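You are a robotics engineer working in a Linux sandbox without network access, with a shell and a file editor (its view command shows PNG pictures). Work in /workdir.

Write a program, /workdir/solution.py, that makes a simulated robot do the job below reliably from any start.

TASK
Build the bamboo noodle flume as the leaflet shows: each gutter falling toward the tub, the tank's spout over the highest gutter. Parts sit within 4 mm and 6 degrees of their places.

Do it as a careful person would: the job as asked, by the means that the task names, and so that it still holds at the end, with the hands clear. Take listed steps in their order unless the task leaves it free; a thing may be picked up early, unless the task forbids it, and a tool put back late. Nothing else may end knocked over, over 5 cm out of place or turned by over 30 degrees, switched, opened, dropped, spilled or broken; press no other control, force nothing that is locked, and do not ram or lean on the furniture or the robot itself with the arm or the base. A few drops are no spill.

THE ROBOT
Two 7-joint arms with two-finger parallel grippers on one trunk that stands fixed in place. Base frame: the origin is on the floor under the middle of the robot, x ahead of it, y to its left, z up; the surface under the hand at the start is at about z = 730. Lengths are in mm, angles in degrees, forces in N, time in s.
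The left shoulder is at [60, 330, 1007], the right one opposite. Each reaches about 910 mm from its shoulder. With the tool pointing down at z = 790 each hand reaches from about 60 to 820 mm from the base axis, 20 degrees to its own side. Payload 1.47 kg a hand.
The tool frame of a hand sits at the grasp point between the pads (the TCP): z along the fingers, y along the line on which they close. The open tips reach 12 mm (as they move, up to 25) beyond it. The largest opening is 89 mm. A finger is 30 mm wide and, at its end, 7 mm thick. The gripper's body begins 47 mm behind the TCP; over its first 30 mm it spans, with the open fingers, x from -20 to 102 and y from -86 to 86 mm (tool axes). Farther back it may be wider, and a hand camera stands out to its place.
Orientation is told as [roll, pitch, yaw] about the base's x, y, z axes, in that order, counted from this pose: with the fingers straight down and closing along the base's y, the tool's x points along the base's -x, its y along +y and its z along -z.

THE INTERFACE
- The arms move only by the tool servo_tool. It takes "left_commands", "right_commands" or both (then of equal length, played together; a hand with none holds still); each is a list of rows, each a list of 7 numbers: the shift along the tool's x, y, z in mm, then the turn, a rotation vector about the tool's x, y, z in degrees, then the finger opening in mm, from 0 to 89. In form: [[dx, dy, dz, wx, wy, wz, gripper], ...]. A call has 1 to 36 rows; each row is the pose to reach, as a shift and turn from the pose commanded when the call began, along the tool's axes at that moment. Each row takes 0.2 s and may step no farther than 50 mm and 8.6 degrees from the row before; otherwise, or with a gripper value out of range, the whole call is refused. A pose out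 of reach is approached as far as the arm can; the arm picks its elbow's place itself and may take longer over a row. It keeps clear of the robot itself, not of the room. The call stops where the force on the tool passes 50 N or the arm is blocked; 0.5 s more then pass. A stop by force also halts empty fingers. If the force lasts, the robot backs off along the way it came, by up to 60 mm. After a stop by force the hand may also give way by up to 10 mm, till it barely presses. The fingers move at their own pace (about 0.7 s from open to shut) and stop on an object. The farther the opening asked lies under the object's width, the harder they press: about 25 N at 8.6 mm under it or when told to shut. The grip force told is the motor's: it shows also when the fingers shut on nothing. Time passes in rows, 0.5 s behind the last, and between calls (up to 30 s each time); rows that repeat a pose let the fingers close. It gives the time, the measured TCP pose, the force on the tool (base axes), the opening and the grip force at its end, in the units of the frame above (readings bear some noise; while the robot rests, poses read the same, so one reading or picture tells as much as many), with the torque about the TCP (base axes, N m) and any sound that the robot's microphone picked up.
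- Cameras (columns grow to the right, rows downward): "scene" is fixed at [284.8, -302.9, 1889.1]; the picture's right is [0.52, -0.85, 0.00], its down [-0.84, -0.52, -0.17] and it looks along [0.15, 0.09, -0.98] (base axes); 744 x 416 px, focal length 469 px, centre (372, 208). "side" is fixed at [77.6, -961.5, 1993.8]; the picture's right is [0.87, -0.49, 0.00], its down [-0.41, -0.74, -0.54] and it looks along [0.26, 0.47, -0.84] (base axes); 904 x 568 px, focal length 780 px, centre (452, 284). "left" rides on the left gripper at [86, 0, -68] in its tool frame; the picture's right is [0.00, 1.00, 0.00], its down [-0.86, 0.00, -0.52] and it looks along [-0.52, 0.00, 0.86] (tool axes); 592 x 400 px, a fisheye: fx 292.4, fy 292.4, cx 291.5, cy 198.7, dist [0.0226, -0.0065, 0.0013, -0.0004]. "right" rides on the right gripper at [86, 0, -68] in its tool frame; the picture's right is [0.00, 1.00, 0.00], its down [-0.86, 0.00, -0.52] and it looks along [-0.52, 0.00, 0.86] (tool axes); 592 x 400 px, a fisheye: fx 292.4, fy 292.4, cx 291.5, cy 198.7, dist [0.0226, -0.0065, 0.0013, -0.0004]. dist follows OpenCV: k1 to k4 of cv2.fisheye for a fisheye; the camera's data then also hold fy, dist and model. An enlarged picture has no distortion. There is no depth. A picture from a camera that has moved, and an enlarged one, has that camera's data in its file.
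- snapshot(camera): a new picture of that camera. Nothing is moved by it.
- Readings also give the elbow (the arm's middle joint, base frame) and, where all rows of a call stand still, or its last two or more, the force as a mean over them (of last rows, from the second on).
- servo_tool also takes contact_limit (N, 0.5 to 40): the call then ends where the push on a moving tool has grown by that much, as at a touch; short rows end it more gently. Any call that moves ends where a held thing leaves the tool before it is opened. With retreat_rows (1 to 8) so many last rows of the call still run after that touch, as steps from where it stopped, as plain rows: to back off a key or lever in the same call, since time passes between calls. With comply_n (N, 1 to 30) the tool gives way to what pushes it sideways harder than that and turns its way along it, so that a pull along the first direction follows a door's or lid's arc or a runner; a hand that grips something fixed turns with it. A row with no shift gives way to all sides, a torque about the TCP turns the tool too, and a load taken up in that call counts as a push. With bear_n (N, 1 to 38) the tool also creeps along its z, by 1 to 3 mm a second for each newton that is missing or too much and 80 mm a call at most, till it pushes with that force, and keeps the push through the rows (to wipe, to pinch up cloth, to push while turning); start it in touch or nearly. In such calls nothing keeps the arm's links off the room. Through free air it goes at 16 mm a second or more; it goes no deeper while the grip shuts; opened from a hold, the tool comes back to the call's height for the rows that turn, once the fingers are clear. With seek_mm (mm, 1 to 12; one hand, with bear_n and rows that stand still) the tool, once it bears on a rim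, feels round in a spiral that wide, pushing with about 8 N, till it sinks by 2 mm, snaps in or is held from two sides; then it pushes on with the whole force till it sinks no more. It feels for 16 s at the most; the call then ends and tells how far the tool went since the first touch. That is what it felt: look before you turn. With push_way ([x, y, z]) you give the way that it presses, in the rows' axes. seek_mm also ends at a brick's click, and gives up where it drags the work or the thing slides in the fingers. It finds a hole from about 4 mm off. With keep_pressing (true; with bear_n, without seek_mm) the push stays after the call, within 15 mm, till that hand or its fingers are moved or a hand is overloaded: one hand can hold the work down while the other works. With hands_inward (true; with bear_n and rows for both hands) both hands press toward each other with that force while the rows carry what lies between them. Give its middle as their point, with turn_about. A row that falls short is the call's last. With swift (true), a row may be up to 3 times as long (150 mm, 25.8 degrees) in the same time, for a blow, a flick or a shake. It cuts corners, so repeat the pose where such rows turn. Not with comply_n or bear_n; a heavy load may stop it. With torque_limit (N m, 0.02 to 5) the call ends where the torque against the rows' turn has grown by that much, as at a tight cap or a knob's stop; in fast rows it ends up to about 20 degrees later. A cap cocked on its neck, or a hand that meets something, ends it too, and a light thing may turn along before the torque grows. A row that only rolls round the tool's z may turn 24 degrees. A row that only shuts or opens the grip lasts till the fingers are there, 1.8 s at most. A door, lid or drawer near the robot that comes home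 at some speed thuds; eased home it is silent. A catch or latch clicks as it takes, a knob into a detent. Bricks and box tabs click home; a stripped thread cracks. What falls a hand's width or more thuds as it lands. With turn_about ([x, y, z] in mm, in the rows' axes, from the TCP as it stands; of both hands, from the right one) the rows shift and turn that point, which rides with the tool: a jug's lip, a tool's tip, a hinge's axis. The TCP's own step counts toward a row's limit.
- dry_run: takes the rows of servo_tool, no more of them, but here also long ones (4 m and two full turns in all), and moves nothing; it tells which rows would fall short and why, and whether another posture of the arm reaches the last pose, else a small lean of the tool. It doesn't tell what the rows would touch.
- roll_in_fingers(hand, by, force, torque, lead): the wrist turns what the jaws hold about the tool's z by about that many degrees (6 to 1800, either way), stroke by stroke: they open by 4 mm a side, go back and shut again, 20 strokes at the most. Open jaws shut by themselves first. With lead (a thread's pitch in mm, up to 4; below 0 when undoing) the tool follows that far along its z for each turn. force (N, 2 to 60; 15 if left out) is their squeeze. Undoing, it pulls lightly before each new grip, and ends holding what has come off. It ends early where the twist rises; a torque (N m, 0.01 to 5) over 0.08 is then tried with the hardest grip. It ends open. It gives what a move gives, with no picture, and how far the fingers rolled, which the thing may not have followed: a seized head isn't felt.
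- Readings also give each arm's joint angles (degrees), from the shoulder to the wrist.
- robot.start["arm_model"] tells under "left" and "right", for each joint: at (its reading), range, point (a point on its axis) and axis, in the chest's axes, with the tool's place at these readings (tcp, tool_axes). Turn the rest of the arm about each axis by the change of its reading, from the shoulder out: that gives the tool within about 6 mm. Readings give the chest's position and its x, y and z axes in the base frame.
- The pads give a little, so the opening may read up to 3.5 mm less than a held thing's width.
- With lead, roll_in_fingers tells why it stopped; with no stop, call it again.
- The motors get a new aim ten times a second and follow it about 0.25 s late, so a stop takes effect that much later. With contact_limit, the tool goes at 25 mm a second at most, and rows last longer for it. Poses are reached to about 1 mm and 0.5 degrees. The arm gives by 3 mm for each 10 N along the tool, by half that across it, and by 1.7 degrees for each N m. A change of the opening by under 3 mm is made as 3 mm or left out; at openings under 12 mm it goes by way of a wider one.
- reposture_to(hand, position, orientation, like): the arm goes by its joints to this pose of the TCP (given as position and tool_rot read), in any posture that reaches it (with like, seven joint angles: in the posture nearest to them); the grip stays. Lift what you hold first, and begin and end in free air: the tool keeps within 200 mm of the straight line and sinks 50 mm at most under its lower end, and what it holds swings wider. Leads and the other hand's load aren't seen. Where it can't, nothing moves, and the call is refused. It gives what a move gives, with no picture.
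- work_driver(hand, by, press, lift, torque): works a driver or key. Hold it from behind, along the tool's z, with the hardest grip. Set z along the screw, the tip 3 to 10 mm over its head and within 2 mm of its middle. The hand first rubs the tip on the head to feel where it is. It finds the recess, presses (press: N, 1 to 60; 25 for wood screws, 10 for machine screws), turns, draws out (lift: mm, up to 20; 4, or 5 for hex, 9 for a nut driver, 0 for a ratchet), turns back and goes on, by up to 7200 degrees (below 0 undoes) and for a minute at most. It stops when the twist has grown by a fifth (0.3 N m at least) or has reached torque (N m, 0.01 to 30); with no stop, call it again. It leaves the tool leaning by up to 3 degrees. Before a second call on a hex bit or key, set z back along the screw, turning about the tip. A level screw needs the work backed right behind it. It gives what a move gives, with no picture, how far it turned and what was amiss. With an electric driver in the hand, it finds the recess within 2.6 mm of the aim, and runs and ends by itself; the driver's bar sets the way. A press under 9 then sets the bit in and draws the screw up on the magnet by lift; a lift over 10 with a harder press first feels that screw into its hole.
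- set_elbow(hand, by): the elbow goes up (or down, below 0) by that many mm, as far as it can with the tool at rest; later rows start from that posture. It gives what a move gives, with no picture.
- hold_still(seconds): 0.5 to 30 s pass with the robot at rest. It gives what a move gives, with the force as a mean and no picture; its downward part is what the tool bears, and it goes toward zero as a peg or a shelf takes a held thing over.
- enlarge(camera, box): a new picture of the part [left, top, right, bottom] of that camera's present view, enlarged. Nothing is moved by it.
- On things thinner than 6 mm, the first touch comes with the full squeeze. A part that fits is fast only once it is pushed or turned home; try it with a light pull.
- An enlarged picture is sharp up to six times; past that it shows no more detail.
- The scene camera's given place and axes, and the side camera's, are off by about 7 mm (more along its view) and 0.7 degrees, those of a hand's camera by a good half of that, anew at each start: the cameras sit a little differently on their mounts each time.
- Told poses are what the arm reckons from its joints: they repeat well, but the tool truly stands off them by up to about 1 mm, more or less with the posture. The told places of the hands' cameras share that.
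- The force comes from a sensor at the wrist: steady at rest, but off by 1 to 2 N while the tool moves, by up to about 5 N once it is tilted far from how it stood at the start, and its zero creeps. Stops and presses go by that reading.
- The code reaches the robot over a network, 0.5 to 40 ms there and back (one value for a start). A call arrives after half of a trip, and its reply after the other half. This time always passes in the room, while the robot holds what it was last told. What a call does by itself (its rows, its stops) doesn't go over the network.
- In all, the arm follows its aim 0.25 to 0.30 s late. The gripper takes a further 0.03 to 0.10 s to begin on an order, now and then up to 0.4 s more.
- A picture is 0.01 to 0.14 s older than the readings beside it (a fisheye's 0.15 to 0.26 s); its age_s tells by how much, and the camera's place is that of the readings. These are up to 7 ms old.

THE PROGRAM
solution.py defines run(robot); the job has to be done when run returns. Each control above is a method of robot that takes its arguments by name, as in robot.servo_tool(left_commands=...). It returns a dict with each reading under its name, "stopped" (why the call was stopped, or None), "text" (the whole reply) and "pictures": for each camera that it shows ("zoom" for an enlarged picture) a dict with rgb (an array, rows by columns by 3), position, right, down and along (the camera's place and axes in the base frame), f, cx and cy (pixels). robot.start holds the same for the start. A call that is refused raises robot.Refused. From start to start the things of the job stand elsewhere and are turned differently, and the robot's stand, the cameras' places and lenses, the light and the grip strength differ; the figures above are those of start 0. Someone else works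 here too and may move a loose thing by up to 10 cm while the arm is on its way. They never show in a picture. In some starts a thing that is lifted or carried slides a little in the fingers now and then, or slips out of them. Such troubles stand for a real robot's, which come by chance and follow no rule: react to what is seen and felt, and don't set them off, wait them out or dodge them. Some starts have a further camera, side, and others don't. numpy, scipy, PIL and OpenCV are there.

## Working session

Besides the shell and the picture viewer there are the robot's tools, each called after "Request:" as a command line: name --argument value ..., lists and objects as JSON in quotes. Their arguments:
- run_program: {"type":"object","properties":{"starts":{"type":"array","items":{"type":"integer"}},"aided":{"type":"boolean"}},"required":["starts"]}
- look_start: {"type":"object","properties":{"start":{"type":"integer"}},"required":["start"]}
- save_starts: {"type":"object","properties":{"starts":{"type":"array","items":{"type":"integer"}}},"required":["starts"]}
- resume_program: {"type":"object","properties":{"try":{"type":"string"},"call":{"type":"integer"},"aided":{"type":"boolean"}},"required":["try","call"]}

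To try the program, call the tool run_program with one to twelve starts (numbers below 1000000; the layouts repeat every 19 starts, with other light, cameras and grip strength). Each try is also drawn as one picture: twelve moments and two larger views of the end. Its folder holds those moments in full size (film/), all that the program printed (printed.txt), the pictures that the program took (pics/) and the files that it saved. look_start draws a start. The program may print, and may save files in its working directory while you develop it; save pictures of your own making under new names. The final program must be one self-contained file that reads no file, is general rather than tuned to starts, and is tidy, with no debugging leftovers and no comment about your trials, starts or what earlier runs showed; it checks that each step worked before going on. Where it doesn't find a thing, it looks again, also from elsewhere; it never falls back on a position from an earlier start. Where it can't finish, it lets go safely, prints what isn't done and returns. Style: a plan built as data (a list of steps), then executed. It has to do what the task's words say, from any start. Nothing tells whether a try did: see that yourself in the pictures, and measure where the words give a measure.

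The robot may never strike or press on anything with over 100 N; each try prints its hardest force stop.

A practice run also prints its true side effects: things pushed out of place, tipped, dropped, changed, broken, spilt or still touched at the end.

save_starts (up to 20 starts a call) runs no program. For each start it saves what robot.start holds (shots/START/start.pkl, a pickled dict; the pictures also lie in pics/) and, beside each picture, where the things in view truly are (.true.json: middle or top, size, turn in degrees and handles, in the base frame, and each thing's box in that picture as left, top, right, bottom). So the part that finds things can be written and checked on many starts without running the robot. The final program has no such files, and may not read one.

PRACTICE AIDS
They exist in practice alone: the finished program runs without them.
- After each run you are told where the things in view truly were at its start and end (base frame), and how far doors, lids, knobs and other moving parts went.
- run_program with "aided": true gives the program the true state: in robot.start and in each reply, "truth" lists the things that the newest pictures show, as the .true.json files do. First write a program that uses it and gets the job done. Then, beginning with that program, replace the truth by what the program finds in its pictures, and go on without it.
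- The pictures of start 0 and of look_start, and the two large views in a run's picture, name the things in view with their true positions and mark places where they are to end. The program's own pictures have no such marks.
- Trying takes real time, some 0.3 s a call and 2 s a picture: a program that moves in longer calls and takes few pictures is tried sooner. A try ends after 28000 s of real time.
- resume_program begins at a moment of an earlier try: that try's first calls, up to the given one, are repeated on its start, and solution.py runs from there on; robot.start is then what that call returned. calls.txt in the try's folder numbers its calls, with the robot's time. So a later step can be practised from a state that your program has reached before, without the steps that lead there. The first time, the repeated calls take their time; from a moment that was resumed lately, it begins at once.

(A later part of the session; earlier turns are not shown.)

View /workdir/runs/010_start9/film.png

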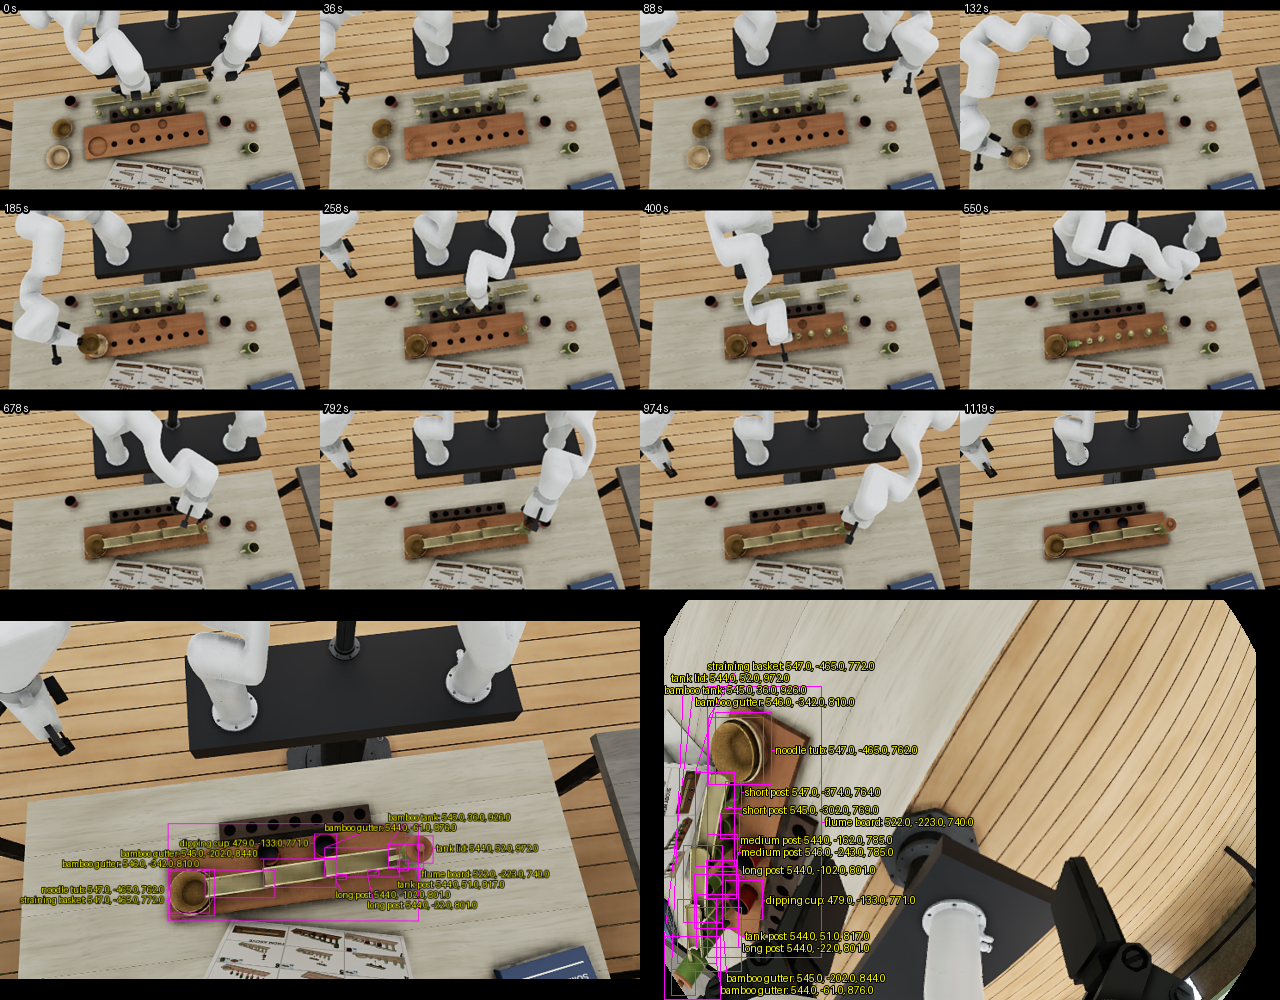

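```bash
cd /workdir && ls && wc -l src/*.py w/*.py && cat src/1_shapes.py
```

```text
pics
runs
shots
solution.py
src
start0
w
  399 src/1_shapes.py
  293 src/2_vision.py
  105 src/3_world.py
  346 src/4_hand.py
  359 src/5_job.py
   41 w/base.py
    5 w/build.py
   24 w/cal0.py
   53 w/cal1.py
   45 w/col.py
   38 w/dev.py
   39 w/devtail.py
   17 w/meas.py
   23 w/meas2.py
   35 w/mo.py
   14 w/mont.py
    6 w/t1.py
   31 w/t2.py
   18 w/t3.py
   35 w/t4.py
   28 w/t5.py
   21 w/t6.py
   24 w/util.py
 1999 total
"""Builds the bamboo noodle flume that the leaflet shows.

The hand cameras survey the table and are calibrated on the holes of the board. The parts are
then put in place one by one in the leaflet's order (see STEPS). Each part is looked at right
before it is taken, again in the fingers over its place, and once more after it has been let go.
Lengths are in mm, angles in degrees, and places in the robot's base frame unless said otherwise.
"""
import copy
import itertools
from collections import Counter, namedtuple
from functools import lru_cache

import cv2
import numpy as np
from scipy.ndimage import gaussian_filter1d
from scipy.spatial.transform import Rotation

TABLE = 730.0
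WORK_LO, WORK_HI = np.array([170.0, -1000.0]), np.array([1060.0, 620.0])
EX, EY, EZ = np.eye(3)


# ---------------------------------------------------------------------------------------------
# Geometry
# ---------------------------------------------------------------------------------------------

def turn(vector):
    return Rotation.from_rotvec(np.asarray(vector, float), degrees=True).as_matrix()


def spin(angle):
    return turn(angle * EZ)


def unit(v):
    v = np.asarray(v, float)
    return v / (np.linalg.norm(v, axis=-1, keepdims=True) + 1e-12)


def wrap(angle):
    return (angle + 180.0) % 360.0 - 180.0


def bearing(v):
    return float(np.degrees(np.arctan2(v[1], v[0])))


def angle_between(a, b):
    return float(np.degrees(np.arccos(np.clip(unit(a) @ unit(b), -1, 1))))


def spaced(a, b, step):
    """Points from a to b, no farther apart than step."""
    a, b = np.asarray(a, float), np.asarray(b, float)
    return np.linspace(a, b, int(np.ceil(np.linalg.norm(b - a) / step)) + 1)


def lattice(lo, hi, step):
    axes = [spaced(a, b, step) for a, b in zip(lo, hi)]
    return np.stack(np.meshgrid(*axes, indexing="ij"), -1).reshape(-1, len(axes))


def box_skin(lo, hi, step):
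    points = lattice(lo, hi, step)
    return points[(np.isclose(points, lo) | np.isclose(points, hi)).any(1)]


def rays(count, start=0.0, sweep=360.0):
    a = np.radians(start + sweep * (np.arange(count) + 0.5) / count)
    return np.stack([np.cos(a), np.sin(a), 0 * a], -1)


def ring(radius, z, count=12):
    return radius * rays(count) + z * EZ


class Pose:
    def __init__(self, p=(0, 0, 0), R=np.eye(3)):
        self.p, self.R = np.array(p, float), np.array(R, float)

    def __mul__(self, other):
        return Pose(self.out(other.p), self.R @ other.R)

    def inverse(self):
        return Pose(-self.p @ self.R, self.R.T)

    def out(self, points):
        return np.asarray(points) @ self.R.T + self.p

    def into(self, points):
        return (np.asarray(points) - self.p) @ self.R

    def shifted(self, by):
        return Pose(self.p + by, self.R)

    def at_height(self, z):
        return Pose([*self.p[:2], z], self.R)

    def turned(self, R, about):
        return Pose(about + R @ (self.p - about), R @ self.R)


# ---------------------------------------------------------------------------------------------
# The things of the job
# ---------------------------------------------------------------------------------------------

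class Shape:
    """A kind of thing in its own frame: the origin is under its middle, z is up.

    cloud: points of its surface; edges: rows of point, tangent and the normals of the two faces
    that meet there; cones: round walls, whose outline depends on the viewer; marks: groups of
    points that have (weight above 0) or lack (below 0) some colours, to find the thing by.
    """

    def __init__(self, name, period=0):
        self.name, self.period = name, period       # period: the turn that repeats its looks
        self.cloud, self.edges = np.zeros((0, 3)), np.zeros((0, 4, 3))
        self.cones, self.marks = [], []

    @property
    def height(self):
        return self.cloud[:, 2].max()

    @property
    def radius(self):
        return np.hypot(*self.cloud[:, :2].T).max()

    def add_surface(self, points):
        self.cloud = np.vstack([self.cloud, points])

    def add_edge(self, *columns):
        self.edges = np.vstack([self.edges, np.stack(np.broadcast_arrays(*columns), 1)])

    def add_line(self, a, b, face, other_face, step=4):
        self.add_edge(spaced(a, b, step)[1:-1], unit(np.subtract(b, a)), face, other_face)

    def add_hole(self, x, y, z, radius):
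        out = rays(int(12 + radius))
        self.add_edge(radius * out + [x, y, z], np.cross(EZ, out), EZ, EZ)

    def add_lathe(self, profile, rims=(), walls=(), frame=Pose()):
        """A body of revolution; the (radius, z) profile runs from the bottom up its outside."""
        profile = np.array(profile, float)
        slopes = unit(np.diff(profile, axis=0))
        for a, b in zip(profile, profile[1:]):
            for r, z in spaced(a, b, 1.4):
                self.add_surface(frame.out(ring(r, z, int(4.5 * r) + 1)))
        for i in rims:
            r, z = profile[i]
            out = rays(int(14 + 1.4 * r))
            faces = [dz * out - dr * EZ for dr, dz in slopes[i - 1:i + 1]]
            self.add_edge(frame.out(r * out + z * EZ),
                          *[v @ frame.R.T for v in (np.cross(EZ, out), *faces)])
        self.cones += [(frame, *profile[i], *profile[i + 1]) for i in walls]

    def add_block(self, length, width, height):
        x, y = length / 2, width / 2
        self.add_surface(lattice([-x, -y, height], [x, y, height], 1.4))
        corners = np.array([[-x, -y, height], [x, -y, height], [x, y, height], [-x, y, height]])
        for a, b in zip(corners, np.roll(corners, -1, 0)):
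            self.add_line(a, b, EZ, EZ, step=8)

    def add_mark(self, colours, weight, *points):
        self.marks.append((tuple(colours.split()), weight, np.vstack(points)))

    def outline(self, eye):
        """The edge points that face an eye, and their tangents."""
        sight = unit(eye - self.edges[:, 0])
        facing = np.einsum("nfk,nk->nf", self.edges[:, 2:], sight).max(1) > 0.12
        points, tangents = [self.edges[facing, 0]], [self.edges[facing, 1]]
        for frame, r0, z0, r1, z1 in self.cones:
            seen_from = frame.into(eye)
            cosine = (r0 + (r1 - r0) / (z1 - z0) * (seen_from[2] - z0)) / np.hypot(*seen_from[:2])
            if abs(cosine) < 0.85:
                for side in (-1, 1):
                    out = spin(bearing(seen_from) + side * np.degrees(np.arccos(cosine)))[:, 0]
                    a, b = frame.out([r0 * out + z0 * EZ, r1 * out + z1 * EZ])
                    points.append(spaced(a, b, 3)[1:-1])
                    tangents.append(np.broadcast_to(unit(b - a), points[-1].shape))
        return np.vstack(points), np.vstack(tangents)


BOARD_TOP, HOLE_FLOOR, RECESS_FLOOR, PEG = 20.0, 7.0, 10.0, 10.5
FLUME_Y, CUP_Y = 23.1, -43.9
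POST_XS = (159.0, 79.0, 19.0, -61.0, -121.0, -201.0, -275.2)       # from the tub to the tank
TUB_X, CUP_XS = 240.0, (49.0, -91.0)
GUTTER_FRAME = Pose([0, 0, 38.8], turn(3.5 * EY))                  # the trough's axis; x falls


def make_post(name, length):
    shape, cap = Shape(name), length - PEG
    shape.add_lathe([(0, 0), (14, 0), (14, cap), (6, cap), (4.2, length), (0, length)],
                    rims=(1, 2), walls=(1,))
    shape.add_mark("pale", 0.7, ring(7, cap + 3, 8))
    shape.add_mark("pale", -0.7, ring(22, cap + 3))
    shape.add_mark("pale green", 0.5, spaced([0, 0, 22], [0, 0, cap - 8], 8))
    shape.add_mark("pale green", -0.5, [0, 0, length + 16], [0, 0, length + 24])
    return shape


def make_gutter():
    shape, frame, half = Shape("gutter", 180), GUTTER_FRAME, 79.5
    arc = rays(44, 180, 180)[:, [2, 0, 1]]
    for x in spaced(-half, half, 1.4):
        shape.add_surface(frame.out(np.vstack([22 * arc, 18 * arc]) + x * EX))
    for x in (-40, 40):
        shape.add_lathe([(0, 0), (10.5, 0), (10.5, 15)], frame=Pose(x * EX))
    along, arc = frame.R[:, 0], arc[1::3]
    for side in (-1, 1):
        shape.add_line(*frame.out([[-half, 22 * side, 0], [half, 22 * side, 0]]), EZ, EZ, step=3)
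        for radius, facing in ((22, 1), (18, -1)):
            shape.add_edge(frame.out(radius * arc + side * half * EX),
                           np.cross(EX, arc) @ frame.R.T, side * along, facing * arc @ frame.R.T)
    shape.add_mark("pale", 1, lattice([-72, -10, 36], [72, 10, 36], 20))
    shape.add_mark("pale", -0.6, lattice([-66, -32, 36], [66, 32, 36], 64))
    shape.add_mark("pale", -0.4, [-90, 0, 36], [90, 0, 36])
    return shape


def make_tank():
    shape = Shape("tank", 360)
    shape.add_lathe([(0, 0), (27, 0), (27, 80), (22.1, 80), (22.1, 20), (0, 20)],
                    rims=(1, 2, 3), walls=(1,))
    shape.add_lathe([(0, 0), (5, 0), (5, 31), (0, 31)], rims=(2,), walls=(1,),
                    frame=Pose([27, 0, 30], turn(108 * EY)))
    shape.add_mark("olive dark", 0.7, ring(14, 80))
    shape.add_mark("olive dark", -0.7, ring(34, 80))
    shape.add_mark("pale green", 0.3, ring(25, 80), ring(25, 64))
    shape.add_mark("pale green", 0.3, spaced([36, 0, 27], [54, 0, 22], 6))
    shape.add_mark("pale green", -0.3, [[46, y, 24] for y in (-14, 14)])
    return shape


def make_lid():
    shape = Shape("lid")
    shape.add_lathe([(0, 0), (21, 0), (21, 6), (27.7, 6), (27.7, 12.5), (8.2, 12.5), (8.2, 26.5),
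                     (0, 26.5)],
                    rims=(3, 4, 6))
    shape.add_mark("wood", 1, ring(20, 14), ring(8, 14, 4))
    shape.add_mark("wood", -1, ring(37, 14))
    return shape


def make_vessel(name, foot, rim, height, wall, floor, inside, rims=(1, 2)):
    shape = Shape(name)
    shape.add_lathe([(0, 0), (foot, 0), (rim, height), (rim - wall, height), (foot - wall, floor),
                     (0, floor)], rims, walls=(1,))
    shape.add_mark(inside, 1, ring(rim - 11, height, 16), ring(rim / 3, height, 6))
    shape.add_mark(inside, -1, ring(rim + 8, height, 16))
    return shape


def make_cup():
    shape = make_vessel("cup", 22, 27.7, 55, 2.8, 4, "dark", rims=(1, 2, 3))
    shape.add_mark("red", 0.6, ring(26, 55), ring(25, 40))
    return shape


def make_board():
    shape = Shape("board", 360)
    shape.add_block(610, 160, BOARD_TOP)
    for x, y, radius in ([(x, FLUME_Y, 14.1) for x in POST_XS] + [(TUB_X, FLUME_Y, 47.4)]
                         + [(x, CUP_Y, 24.3) for x in CUP_XS]):
        shape.add_hole(x, y, BOARD_TOP, radius)
    shape.add_mark("wood", 0.6, lattice([-295, -70, 20], [295, 70, 20], 150))
    shape.add_mark("wood", -0.6, lattice([-280, -90, 20], [280, 90, 20], 190),
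                   [[x, y, 20] for x in (-315, 315) for y in (-50, 50)])
    shape.add_mark("wood", -0.4, [[x, FLUME_Y, 20] for x in POST_XS])
    shape.add_mark("wood", 0.4, [[x, -FLUME_Y + 10, 20] for x in POST_XS])
    return shape


def make_rack():
    shape = Shape("rack", 180)
    shape.add_block(390, 46, 20)
    inside = lattice([-188, -16, 20], [188, 16, 20], 33)
    shape.add_mark("dark", 0.6, inside)
    shape.add_mark("table", -0.4, inside)
    shape.add_mark("table", 0.4, lattice([-180, -36, 20], [180, 36, 20], 72))
    shape.add_mark("dark", 0.2, [[x, y, 20] for x in (-188, 188) for y in (-14, 14)])
    shape.add_mark("dark", -0.3, [[x, y, 20] for x in (-205, 205) for y in (-14, 14)])
    return shape


def make_carton():
    shape = Shape("carton", 180)
    shape.add_block(200, 116, 40)
    shape.add_mark("blue", 1, lattice([-92, -50, 40], [92, 50, 40], 50))
    shape.add_mark("blue", -1, box_skin([-110, -68], [110, 68], 50) @ np.eye(2, 3) + 40 * EZ)
    return shape


def make_leaflet():
    """A card that leans back along x; it is found by the pictures in its lowest row."""
    shape, face = Shape("leaflet", 360), Pose(R=turn(29.5 * EY))
    shape.add_surface(face.out(lattice([0, -212, 0], [0, 212, 305], 1.4)))
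    shape.add_surface(lattice([150, -212, 250], [200, 212, 250], 1.4))

    def printed(y0, z0, y1, z1):
        return face.out(spaced([0, y0, z0], [0, y1, z1], 12))

    pictures = printed(-190, 36, -80, 36), printed(-190, 56, -80, 56), printed(-40, 25, 50, 40)
    paper = (printed(-190, 18, -80, 18), printed(-190, 72, -80, 72), printed(-208, 30, -208, 60),
             printed(-65, 50, -40, 70), printed(0, 10, 60, 15))
    shape.add_mark("wood dark red olive green straw", 0.5, *pictures)
    shape.add_mark("table", -0.5, *pictures)
    shape.add_mark("table", 0.5, *paper)
    return shape


SHAPES = {shape.name: shape for shape in (
    make_board(), make_rack(), make_leaflet(), make_carton(),
    make_vessel("tub", 43.5, 54.7, 37.3, 4, 5, "birch"),
    make_vessel("basket", 33.7, 48.5, 43, 3, 3, "straw"),
    make_cup(), make_lid(), make_tank(), make_gutter(),
    make_post("tank post", 160), make_post("long post", 128),
    make_post("medium post", 96), make_post("short post", 64))}


class Thing:
    def __init__(self, kind, pose):
        self.kind, self.shape, self.pose = kind, SHAPES[kind], pose
        self.drawn = None
        self.seat = None                            # its pose on the board, once it is in place

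    @property
    def middle(self):
        return self.pose.out(self.shape.height / 2 * EZ)

    def cells(self):
        """The cells of the relief that the thing covers, and its height in each."""
        if self.drawn is None or self.drawn[0] is not self.pose:
            points = self.pose.out(self.shape.cloud)
            points = points[np.argsort(-points[:, 2])]
            cells, first = np.unique(Relief.cell(points), return_index=True)
            self.drawn = self.pose, cells, points[first, 2].astype(np.float32)
        return self.drawn[1:]


class Relief:
    """The height of the highest thing over each spot of the table."""

    STEP, LO, SIZE = 2.0, np.array([-100.0, -1200.0]), (700, 1050)

    def __init__(self, things):
        self.top = np.full(self.SIZE[0] * self.SIZE[1], TABLE, np.float32)
        for thing in things:
            cells, heights = thing.cells()
            self.top[cells] = np.maximum(self.top[cells], heights)
        self.widened = {0: self.top}

    @classmethod
    def cell(cls, points):
        i = np.clip((points[..., :2] - cls.LO) / cls.STEP, 0, np.subtract(cls.SIZE, 1)).astype(int)
        return i[..., 0] * cls.SIZE[1] + i[..., 1]

    def under(self, points, margin=0):
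        """The highest height within the margin around each point."""
        if margin not in self.widened:
            size = 2 * int(margin / self.STEP) + 1
            disc = cv2.getStructuringElement(cv2.MORPH_ELLIPSE, (size, size))
            self.widened[margin] = cv2.dilate(self.top.reshape(self.SIZE), disc).ravel()
        return self.widened[margin][self.cell(points)]

    def hides(self, points, eye):
        lengths = np.arange(2.0, 330.0, 3.0)[:, None, None]
        on_the_way = points + lengths * unit(eye - points)
        near = lengths[..., 0] < np.linalg.norm(eye - points, axis=1)
        return (near & (self.under(on_the_way) > on_the_way[..., 2] + 1)).any(0)


# ---------------------------------------------------------------------------------------------
# The gripper, in the tool's frame
# ---------------------------------------------------------------------------------------------

def tip_length(gap):
    return float(np.interp(gap, [0, 28, 45, 60, 89], [24.5, 24, 22.3, 20, 12]))


@lru_cache(maxsize=None)
def finger_parts(gap):
    """Points on the pads, the fingers' backs and the links that carry them."""
    tip, y = tip_length(gap), gap / 2
    elbow = np.array([np.interp(gap, [5, 28, 60, 89], v)
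                      for v in ([0, 0, 0, 0], [55, 65, 77, 86], [-41, -47, -57, -70])])
    knuckle = np.array([0, y + 15, tip - 44])
    one_side = (box_skin([-15, y, tip - 38], [15, y + 7, tip], 7.5),
                box_skin([-9, y + 7, tip - 48], [9, y + 15, tip - 8], 9),
                np.vstack([spaced(a + x * EX, b + x * EX, 7) for x in (-1, 0, 1) for a, b, x in (
                    (knuckle, elbow, 8 * x), (elbow, np.array([0, 45, -95]), 8 * x),
                    (knuckle - 12 * EY, np.array([0, 20, -65]), 14 * x))]))
    return [part * [1, side, 1] for side in (-1, 1) for part in one_side]


GRIPPER_BODY = np.vstack([
    box_skin([-22, -53, -78], [30, 53, -48], 11), box_skin([-38, -53, -160], [38, 53, -78], 14),
    box_skin([72, -15, -102], [110, 15, -62], 10), box_skin([37, -15, -130], [85, 15, -102], 14),
    box_skin([-57, -25, -124], [-30, 25, -78], 14),
    *[ring(46, z, 16) for z in range(-290, -150, 20)]])
```

```bash
cd /workdir && cat src/2_vision.py
```

```text
# ---------------------------------------------------------------------------------------------
# Seeing
# ---------------------------------------------------------------------------------------------

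# Colours as logarithms relative to the table top: (brightness, red - green, green - blue),
# then the spread of each.
COLOURS = {
    "table": ((-0.15, 0.00, -0.01), (0.40, 0.03, 0.055)),
    "wood": ((-0.55, 0.35, 0.29), (0.30, 0.06, 0.06)),
    "pale": ((-0.30, 0.03, 0.26), (0.25, 0.035, 0.07)),
    "green": ((-1.00, -0.20, 0.62), (0.35, 0.09, 0.20)),
    "olive": ((-1.55, 0.06, 0.33), (0.40, 0.05, 0.10)),
    "dark": ((-2.00, 0.10, 0.02), (0.60, 0.13, 0.12)),
    "red": ((-1.30, 0.80, 0.10), (0.50, 0.22, 0.10)),
    "straw": ((-0.85, 0.25, 0.52), (0.30, 0.05, 0.08)),
    "birch": ((-0.25, 0.13, 0.20), (0.25, 0.035, 0.05)),
    "blue": ((-0.70, -0.30, -0.45), (0.50, 0.18, 0.20)),
}


class View:
    """One picture of a hand camera. The mount, shared by all its views, corrects its place."""

    def __init__(self, picture, tool, gap, mount):
        self.picture, self.tool, self.mount = picture, tool, mount
        self.told = Pose(picture["position"],
                         np.transpose([picture[k] for k in ("right", "down", "along")]))
        rgb = cv2.GaussianBlur(np.asarray(picture["rgb"], np.float32), (0, 0), 0.8)
        light = cv2.GaussianBlur(rgb.mean(2), (0, 0), 6)[..., None] + 40
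        self.slopes = [cv2.Sobel(rgb, -1, *d, ksize=3) / (8 * light) for d in ((1, 0), (0, 1))]
        self.free = np.zeros(rgb.shape[:2], bool)
        rows, columns = np.indices(self.free.shape)
        self.free[6:-38, 6:-6] = True               # the gripper's body fills the lowest rows
        self.free &= np.hypot(columns - picture["cx"], rows - picture["cy"]) < 320
        self.free = self.without(*[tool.out(p) for p in finger_parts(round(gap))]).free
        self.colours = self.classify(rgb)

    @property
    def camera(self):
        return self.told * Pose(self.mount[:3], turn(self.mount[3:]))

    def project(self, points):
        q, pic = self.camera.into(points), self.picture
        r = np.hypot(q[..., 0], q[..., 1]) + 1e-9
        a = np.arctan2(r, q[..., 2])
        stretch = a * np.polyval([*pic["dist"][::-1], 1.0], a * a) / r
        return (q[..., :2] * stretch[..., None] * [pic["f"], pic["fy"]]
                + [pic["cx"] - 0.5, pic["cy"] - 0.5])

    def without(self, *bodies):
        """The same view with what these clouds of points cover left out."""
        covered = np.zeros(self.free.shape, np.uint8)
        for points in bodies:
            hull = cv2.convexHull(np.rint(self.project(points)).astype(np.int32))
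            cv2.fillConvexPoly(covered, hull, 1)
        view = copy.copy(self)
        view.free = self.free & (cv2.dilate(covered, np.ones((7, 7), np.uint8)) == 0)
        return view

    def pixels(self, points):
        """The flat pixel index of each point, and whether the picture shows that pixel."""
        height, width = self.free.shape
        u, v = np.moveaxis(np.rint(self.project(points)).astype(int), -1, 0)
        index = v.clip(0, height - 1) * width + u.clip(0, width - 1)
        return index, self.free.ravel()[index]

    def classify(self, rgb):
        logs = np.log(rgb + 10).reshape(-1, 3)
        tints = logs @ np.array([[1 / 3, 1, 0], [1 / 3, -1, 1], [1 / 3, 0, -1]], np.float32)
        index, shown = self.pixels(lattice([250, -900, TABLE], [950, 500, TABLE], 10))
        top = tints[np.unique(index[shown])]
        if len(top) < 100:
            top = tints[self.free.ravel()]
        top = top[top[:, 0] > np.percentile(top[:, 0], 90) - 0.5]
        white = np.array([np.median(top[:, 0]), 0.02, 0.10])
        for width in (0.16, 0.08, 0.05):
            near = np.linalg.norm(top[:, 1:] - white[1:], axis=1) < width
            white = np.median(top[near], 0) if near.sum() > 20 else white
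        tints -= white.astype(np.float32)
        odds = np.stack([np.exp(-0.5 * (((tints - mean) / spread) ** 2).sum(1)) / np.prod(spread)
                         for mean, spread in np.float32(list(COLOURS.values()))], -1)
        return odds / (odds.sum(1, keepdims=True) + 1.0)


class Field:
    """The colours that several views see on level planes over a patch of the table."""

    STEP, LAYER, PAD = 4.0, 8.0, 82

    def __init__(self, views, lo, hi):
        self.views, self.lo = views, np.asarray(lo, float)
        axes = [np.arange(a, b, self.STEP) for a, b in zip(lo, hi)]
        self.spots = np.stack(np.meshgrid(*axes, indexing="ij"), -1)
        self.layers, self.planes = {}, {}

    def layer(self, level):
        if level not in self.layers:
            points = np.insert(self.spots, 2, TABLE + level * self.LAYER, -1)
            total = np.zeros((*points.shape[:2], len(COLOURS)), np.float32)
            weights = np.full(points.shape[:2], 1e-9, np.float32)
            for view in self.views:
                distance = np.linalg.norm(points - view.camera.p, axis=-1)
                near = distance < 700
                index, shown = view.pixels(points[near])
                weight = np.float32(shown * (300 / distance[near].clip(200)) ** 4)
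                total[near] += view.colours[index] * weight[:, None]
                weights[near] += weight
            self.layers[level] = total / weights[..., None]
        return self.layers[level]

    def plane(self, colours, z):
        key = colours, round(z / self.LAYER)
        if key not in self.planes:
            channels = [list(COLOURS).index(c) for c in colours]
            self.planes[key] = np.pad(self.layer(key[1])[..., channels].sum(-1), self.PAD)
        return self.planes[key]

    def score(self, shape, stance):
        """For each spot, how well the shape's marks match if it stands there in that stance."""
        rows, columns = self.spots.shape[:2]
        total = np.zeros((rows, columns), np.float32)
        for colours, weight, points in shape.marks:
            for x, y, z in stance.out(points):
                i, j = self.PAD + round(x / self.STEP), self.PAD + round(y / self.STEP)
                total += weight / len(points) * self.plane(colours, z)[i:i + rows, j:j + columns]
        return total

    def search(self, kind, stances, count):
        """The best few poses for a thing of that kind, as (score, pose), the best first."""
        shape = SHAPES[kind]
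        best = np.full(self.spots.shape[:2], -np.inf, np.float32)
        which = np.zeros(best.shape, int)
        for k, stance in enumerate(stances):
            score = self.score(shape, stance)
            which[score > best] = k
            best = np.maximum(best, score)
        found = []
        for _ in range(count):
            at = np.unravel_index(best.argmax(), best.shape)
            found.append((best[at], stances[which[at]].shifted([*self.spots[at], TABLE])))
            best[np.linalg.norm(self.spots - self.spots[at], axis=-1) < 24] = -np.inf
        return found


def upright_stances(shape):
    step = np.clip(np.degrees(8 / shape.radius), 2, 10)
    return [Pose(R=spin(a)) for a in np.arange(0, shape.period or 1, step)]


class Trace:
    """How strong an edge a view shows at each offset across each point of a thing's outline."""

    def __init__(self, view, thing, relief, reach):
        eye, pose = view.camera.p, thing.pose
        points, tangents = thing.shape.outline(pose.into(eye))
        points, tangents = pose.out(points), tangents @ pose.R.T
        keep = view.pixels(points)[1] & (np.linalg.norm(points - eye, axis=1) < 560)
        keep &= np.linalg.norm(np.cross(unit(points - eye), tangents), axis=1) > 0.2
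        keep[keep] = ~relief.hides(points[keep], eye)
        self.points, tangents = points[keep], tangents[keep]
        self.across = unit(np.cross(self.points - eye, tangents))
        self.offsets = np.linspace(-reach, reach, 49)
        self.response, self.sigma = np.zeros((0, 49)), np.zeros(0)
        if keep.any():
            at = view.project(self.points)
            normal = unit(view.project(self.points + tangents) - at)[:, ::-1] * [1, -1]
            scale = ((view.project(self.points + self.across) - at) * normal).sum(1)
            where = np.float32(at[:, None] + (normal * scale[:, None])[:, None] * self.offsets[:, None])
            change = sum(cv2.remap(slope, where, None, cv2.INTER_CUBIC) * normal[:, k, None, None]
                         for k, slope in enumerate(view.slopes))
            grey = change.mean(-1, keepdims=True)
            self.response = np.linalg.norm(grey + 2.5 * (change - grey), axis=-1)
            self.sigma = np.hypot(0.15, 0.3 / scale)

    def rates(self, about):
        """How far each point moves across the outline for a shift (mm) and a turn (degrees)."""
        return np.hstack([self.across, np.radians(np.cross(self.points - about, self.across))])

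    def edges(self, expected, width):
        """The offset of the edge near the expected one at each point, and the weight it merits."""
        r, step = self.response, self.offsets[1] - self.offsets[0]
        width = np.maximum(width, 3 * self.sigma)[:, None]
        peak = (r[:, 1:-1] >= r[:, :-2]) & (r[:, 1:-1] > r[:, 2:])
        miss = (self.offsets[1:-1] - np.reshape(expected, (-1, 1))) / width
        merit = peak * r[:, 1:-1] * np.exp(-0.5 * miss ** 2)
        k, rows = merit.argmax(1) + 1, np.arange(len(r))
        before, at, after = r[rows, k - 1], r[rows, k], r[rows, k + 1]
        fraction = np.clip(0.5 * (before - after) / (before - 2 * at + after - 1e-9), -0.5, 0.5)
        return self.offsets[k] + step * fraction, np.clip(merit.max(1) / 0.04 - 0.3, 0, 1)


def best_motion(traces, rates):
    """Tries motions with each component in -1..1; returns that which lays most points on edges."""
    response = np.vstack([t.response for t in traces])
    response = response / (response + 0.05)
    offsets, rng = traces[0].offsets, np.random.default_rng(0)
    rows, leaders = np.arange(len(response)), np.zeros((1, rates.shape[1]))
    for spread, blur in ((1, 2.5), (0.35, 1.5), (0.12, 0.7), (0.04, 0.5)):
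        smooth = gaussian_filter1d(response, blur, axis=1)
        smooth[:, [0, -1]] = 0
        trials = leaders[rng.integers(len(leaders), size=900)]
        trials = np.vstack([leaders, trials + rng.uniform(-spread, spread, trials.shape)])
        k = np.rint((trials @ rates.T - offsets[0]) / (offsets[1] - offsets[0])).astype(int)
        leaders = trials[np.argsort(-smooth[rows, k.clip(0, len(offsets) - 1)].sum(1))[:10]]
    return leaders[0]


def robust_solve(rates, offsets, weights, sigma, start, stiffness):
    """Least squares that gives little weight to far-off offsets and is drawn lightly to zero."""
    x = start
    for _ in range(6):
        w = weights / sigma ** 2 / (1 + ((rates @ x - offsets) / (2 * sigma)) ** 2)
        x = np.linalg.solve(rates.T * w @ rates + np.diag(stiffness + 0 * x), rates.T @ (w * offsets))
    return x


def motions(shifts=(), turns=()):
    """The ways that a fit may move a thing: shifts (mm) and turns (degrees) at their largest."""
    return np.array([[*v, 0, 0, 0] for v in shifts] + [[0, 0, 0, *v] for v in turns], float)


def sliding(shape, reach=7.0):
    """The motions of a thing that stands on the table."""
    swing = min(10.0, np.degrees(reach / shape.radius))
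    return motions([reach * EX, reach * EY], [swing * EZ] if shape.period else [])


def fit(thing, views, relief, ways, reach=10.0, about=None):
    """Moves the thing so that its outline lies on the pictures' edges.

    Returns the share of the outline that then has an edge (0 if too little of it is in sight).
    """
    about = thing.middle if about is None else about
    for stage, width in enumerate((1.2, 0.7, 0.5)):
        traces = [Trace(view, thing, relief, 3.5 if stage else reach) for view in views]
        traces = [t for t in traces if len(t.points)]
        if sum(len(t.points) for t in traces) < 14:
            return 0.0
        parts = [t.rates(about) @ ways.T for t in traces]
        rates, sigma = np.vstack(parts), np.concatenate([t.sigma for t in traces])
        x = np.zeros(len(ways)) if stage else best_motion(traces, rates)
        offsets, weights = np.hstack([t.edges(part @ x, width) for t, part in zip(traces, parts)])
        x = robust_solve(rates, offsets, weights, sigma, x, 4.0)
        thing.pose = thing.pose.turned(turn(x @ ways[:, 3:]), about).shifted(x @ ways[:, :3])
    on_edge = weights * (np.abs(rates @ x - offsets) < 0.3 + 2.5 * sigma)
    return float(np.average(on_edge, weights=1 / sigma))


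def calibrate(board, views, mounts, relief):
    """Finds the cameras' mounts together with the board's pose from the board's outline."""
    ways = motions([EX, EY], [EZ])
    for stage, width in enumerate((1.5, 1.2, 0.7, 0.5)):
        blocks, found, sigmas = [], [], []
        for view in views:
            trace = Trace(view, board, relief, 16.0 if stage == 0 else 4.0)
            if len(trace.points) < 80:
                continue
            expected = 0.0
            if stage == 0:
                loose = trace.rates(trace.points.mean(0)) @ motions(9 * np.eye(3), [EZ]).T
                expected = loose @ best_motion([trace], loose)
            by_mount = -trace.rates(view.camera.p) @ np.kron(np.eye(2), view.camera.R)
            blocks.append(np.hstack([trace.rates(board.middle) @ ways.T]
                                    + [by_mount * (view.mount is m) for m in mounts]))
            found.append(trace.edges(expected, width))
            sigmas.append(trace.sigma * (3 if stage == 0 else 1))
        if not blocks:
            return
        rates, (offsets, weights) = np.vstack(blocks), np.hstack(found)
        stiffness = np.array([0.01] * 3 + [1, 1, 1, 30, 30, 30] * len(mounts))
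        x = np.linalg.solve(rates.T * weights @ rates + np.diag(stiffness), rates.T @ (weights * offsets))
        x = robust_solve(rates, offsets, weights, np.concatenate(sigmas), x, stiffness)
        board.pose = board.pose.turned(spin(x[2]), board.middle).shifted([x[0], x[1], 0])
        for mount, change in zip(mounts, x[3:].reshape(-1, 6)):
            mount += change


def presence(thing, view, relief):
    """The share of the thing's own colours that shows at its place; None if that is out of sight."""
    shares = []
    for colours, weight, points in thing.shape.marks:
        if weight > 0 and "table" not in colours:
            points = thing.pose.out(points)
            index, shown = view.pixels(points)
            shown &= np.linalg.norm(points - view.camera.p, axis=1) < 480
            shown &= ~relief.hides(points, view.camera.p)
            if shown.mean() < 0.7:
                return None
            channels = [list(COLOURS).index(c) for c in colours]
            shares.append(view.colours[index[shown]][:, channels].sum(1).mean())
    return max(shares)
```

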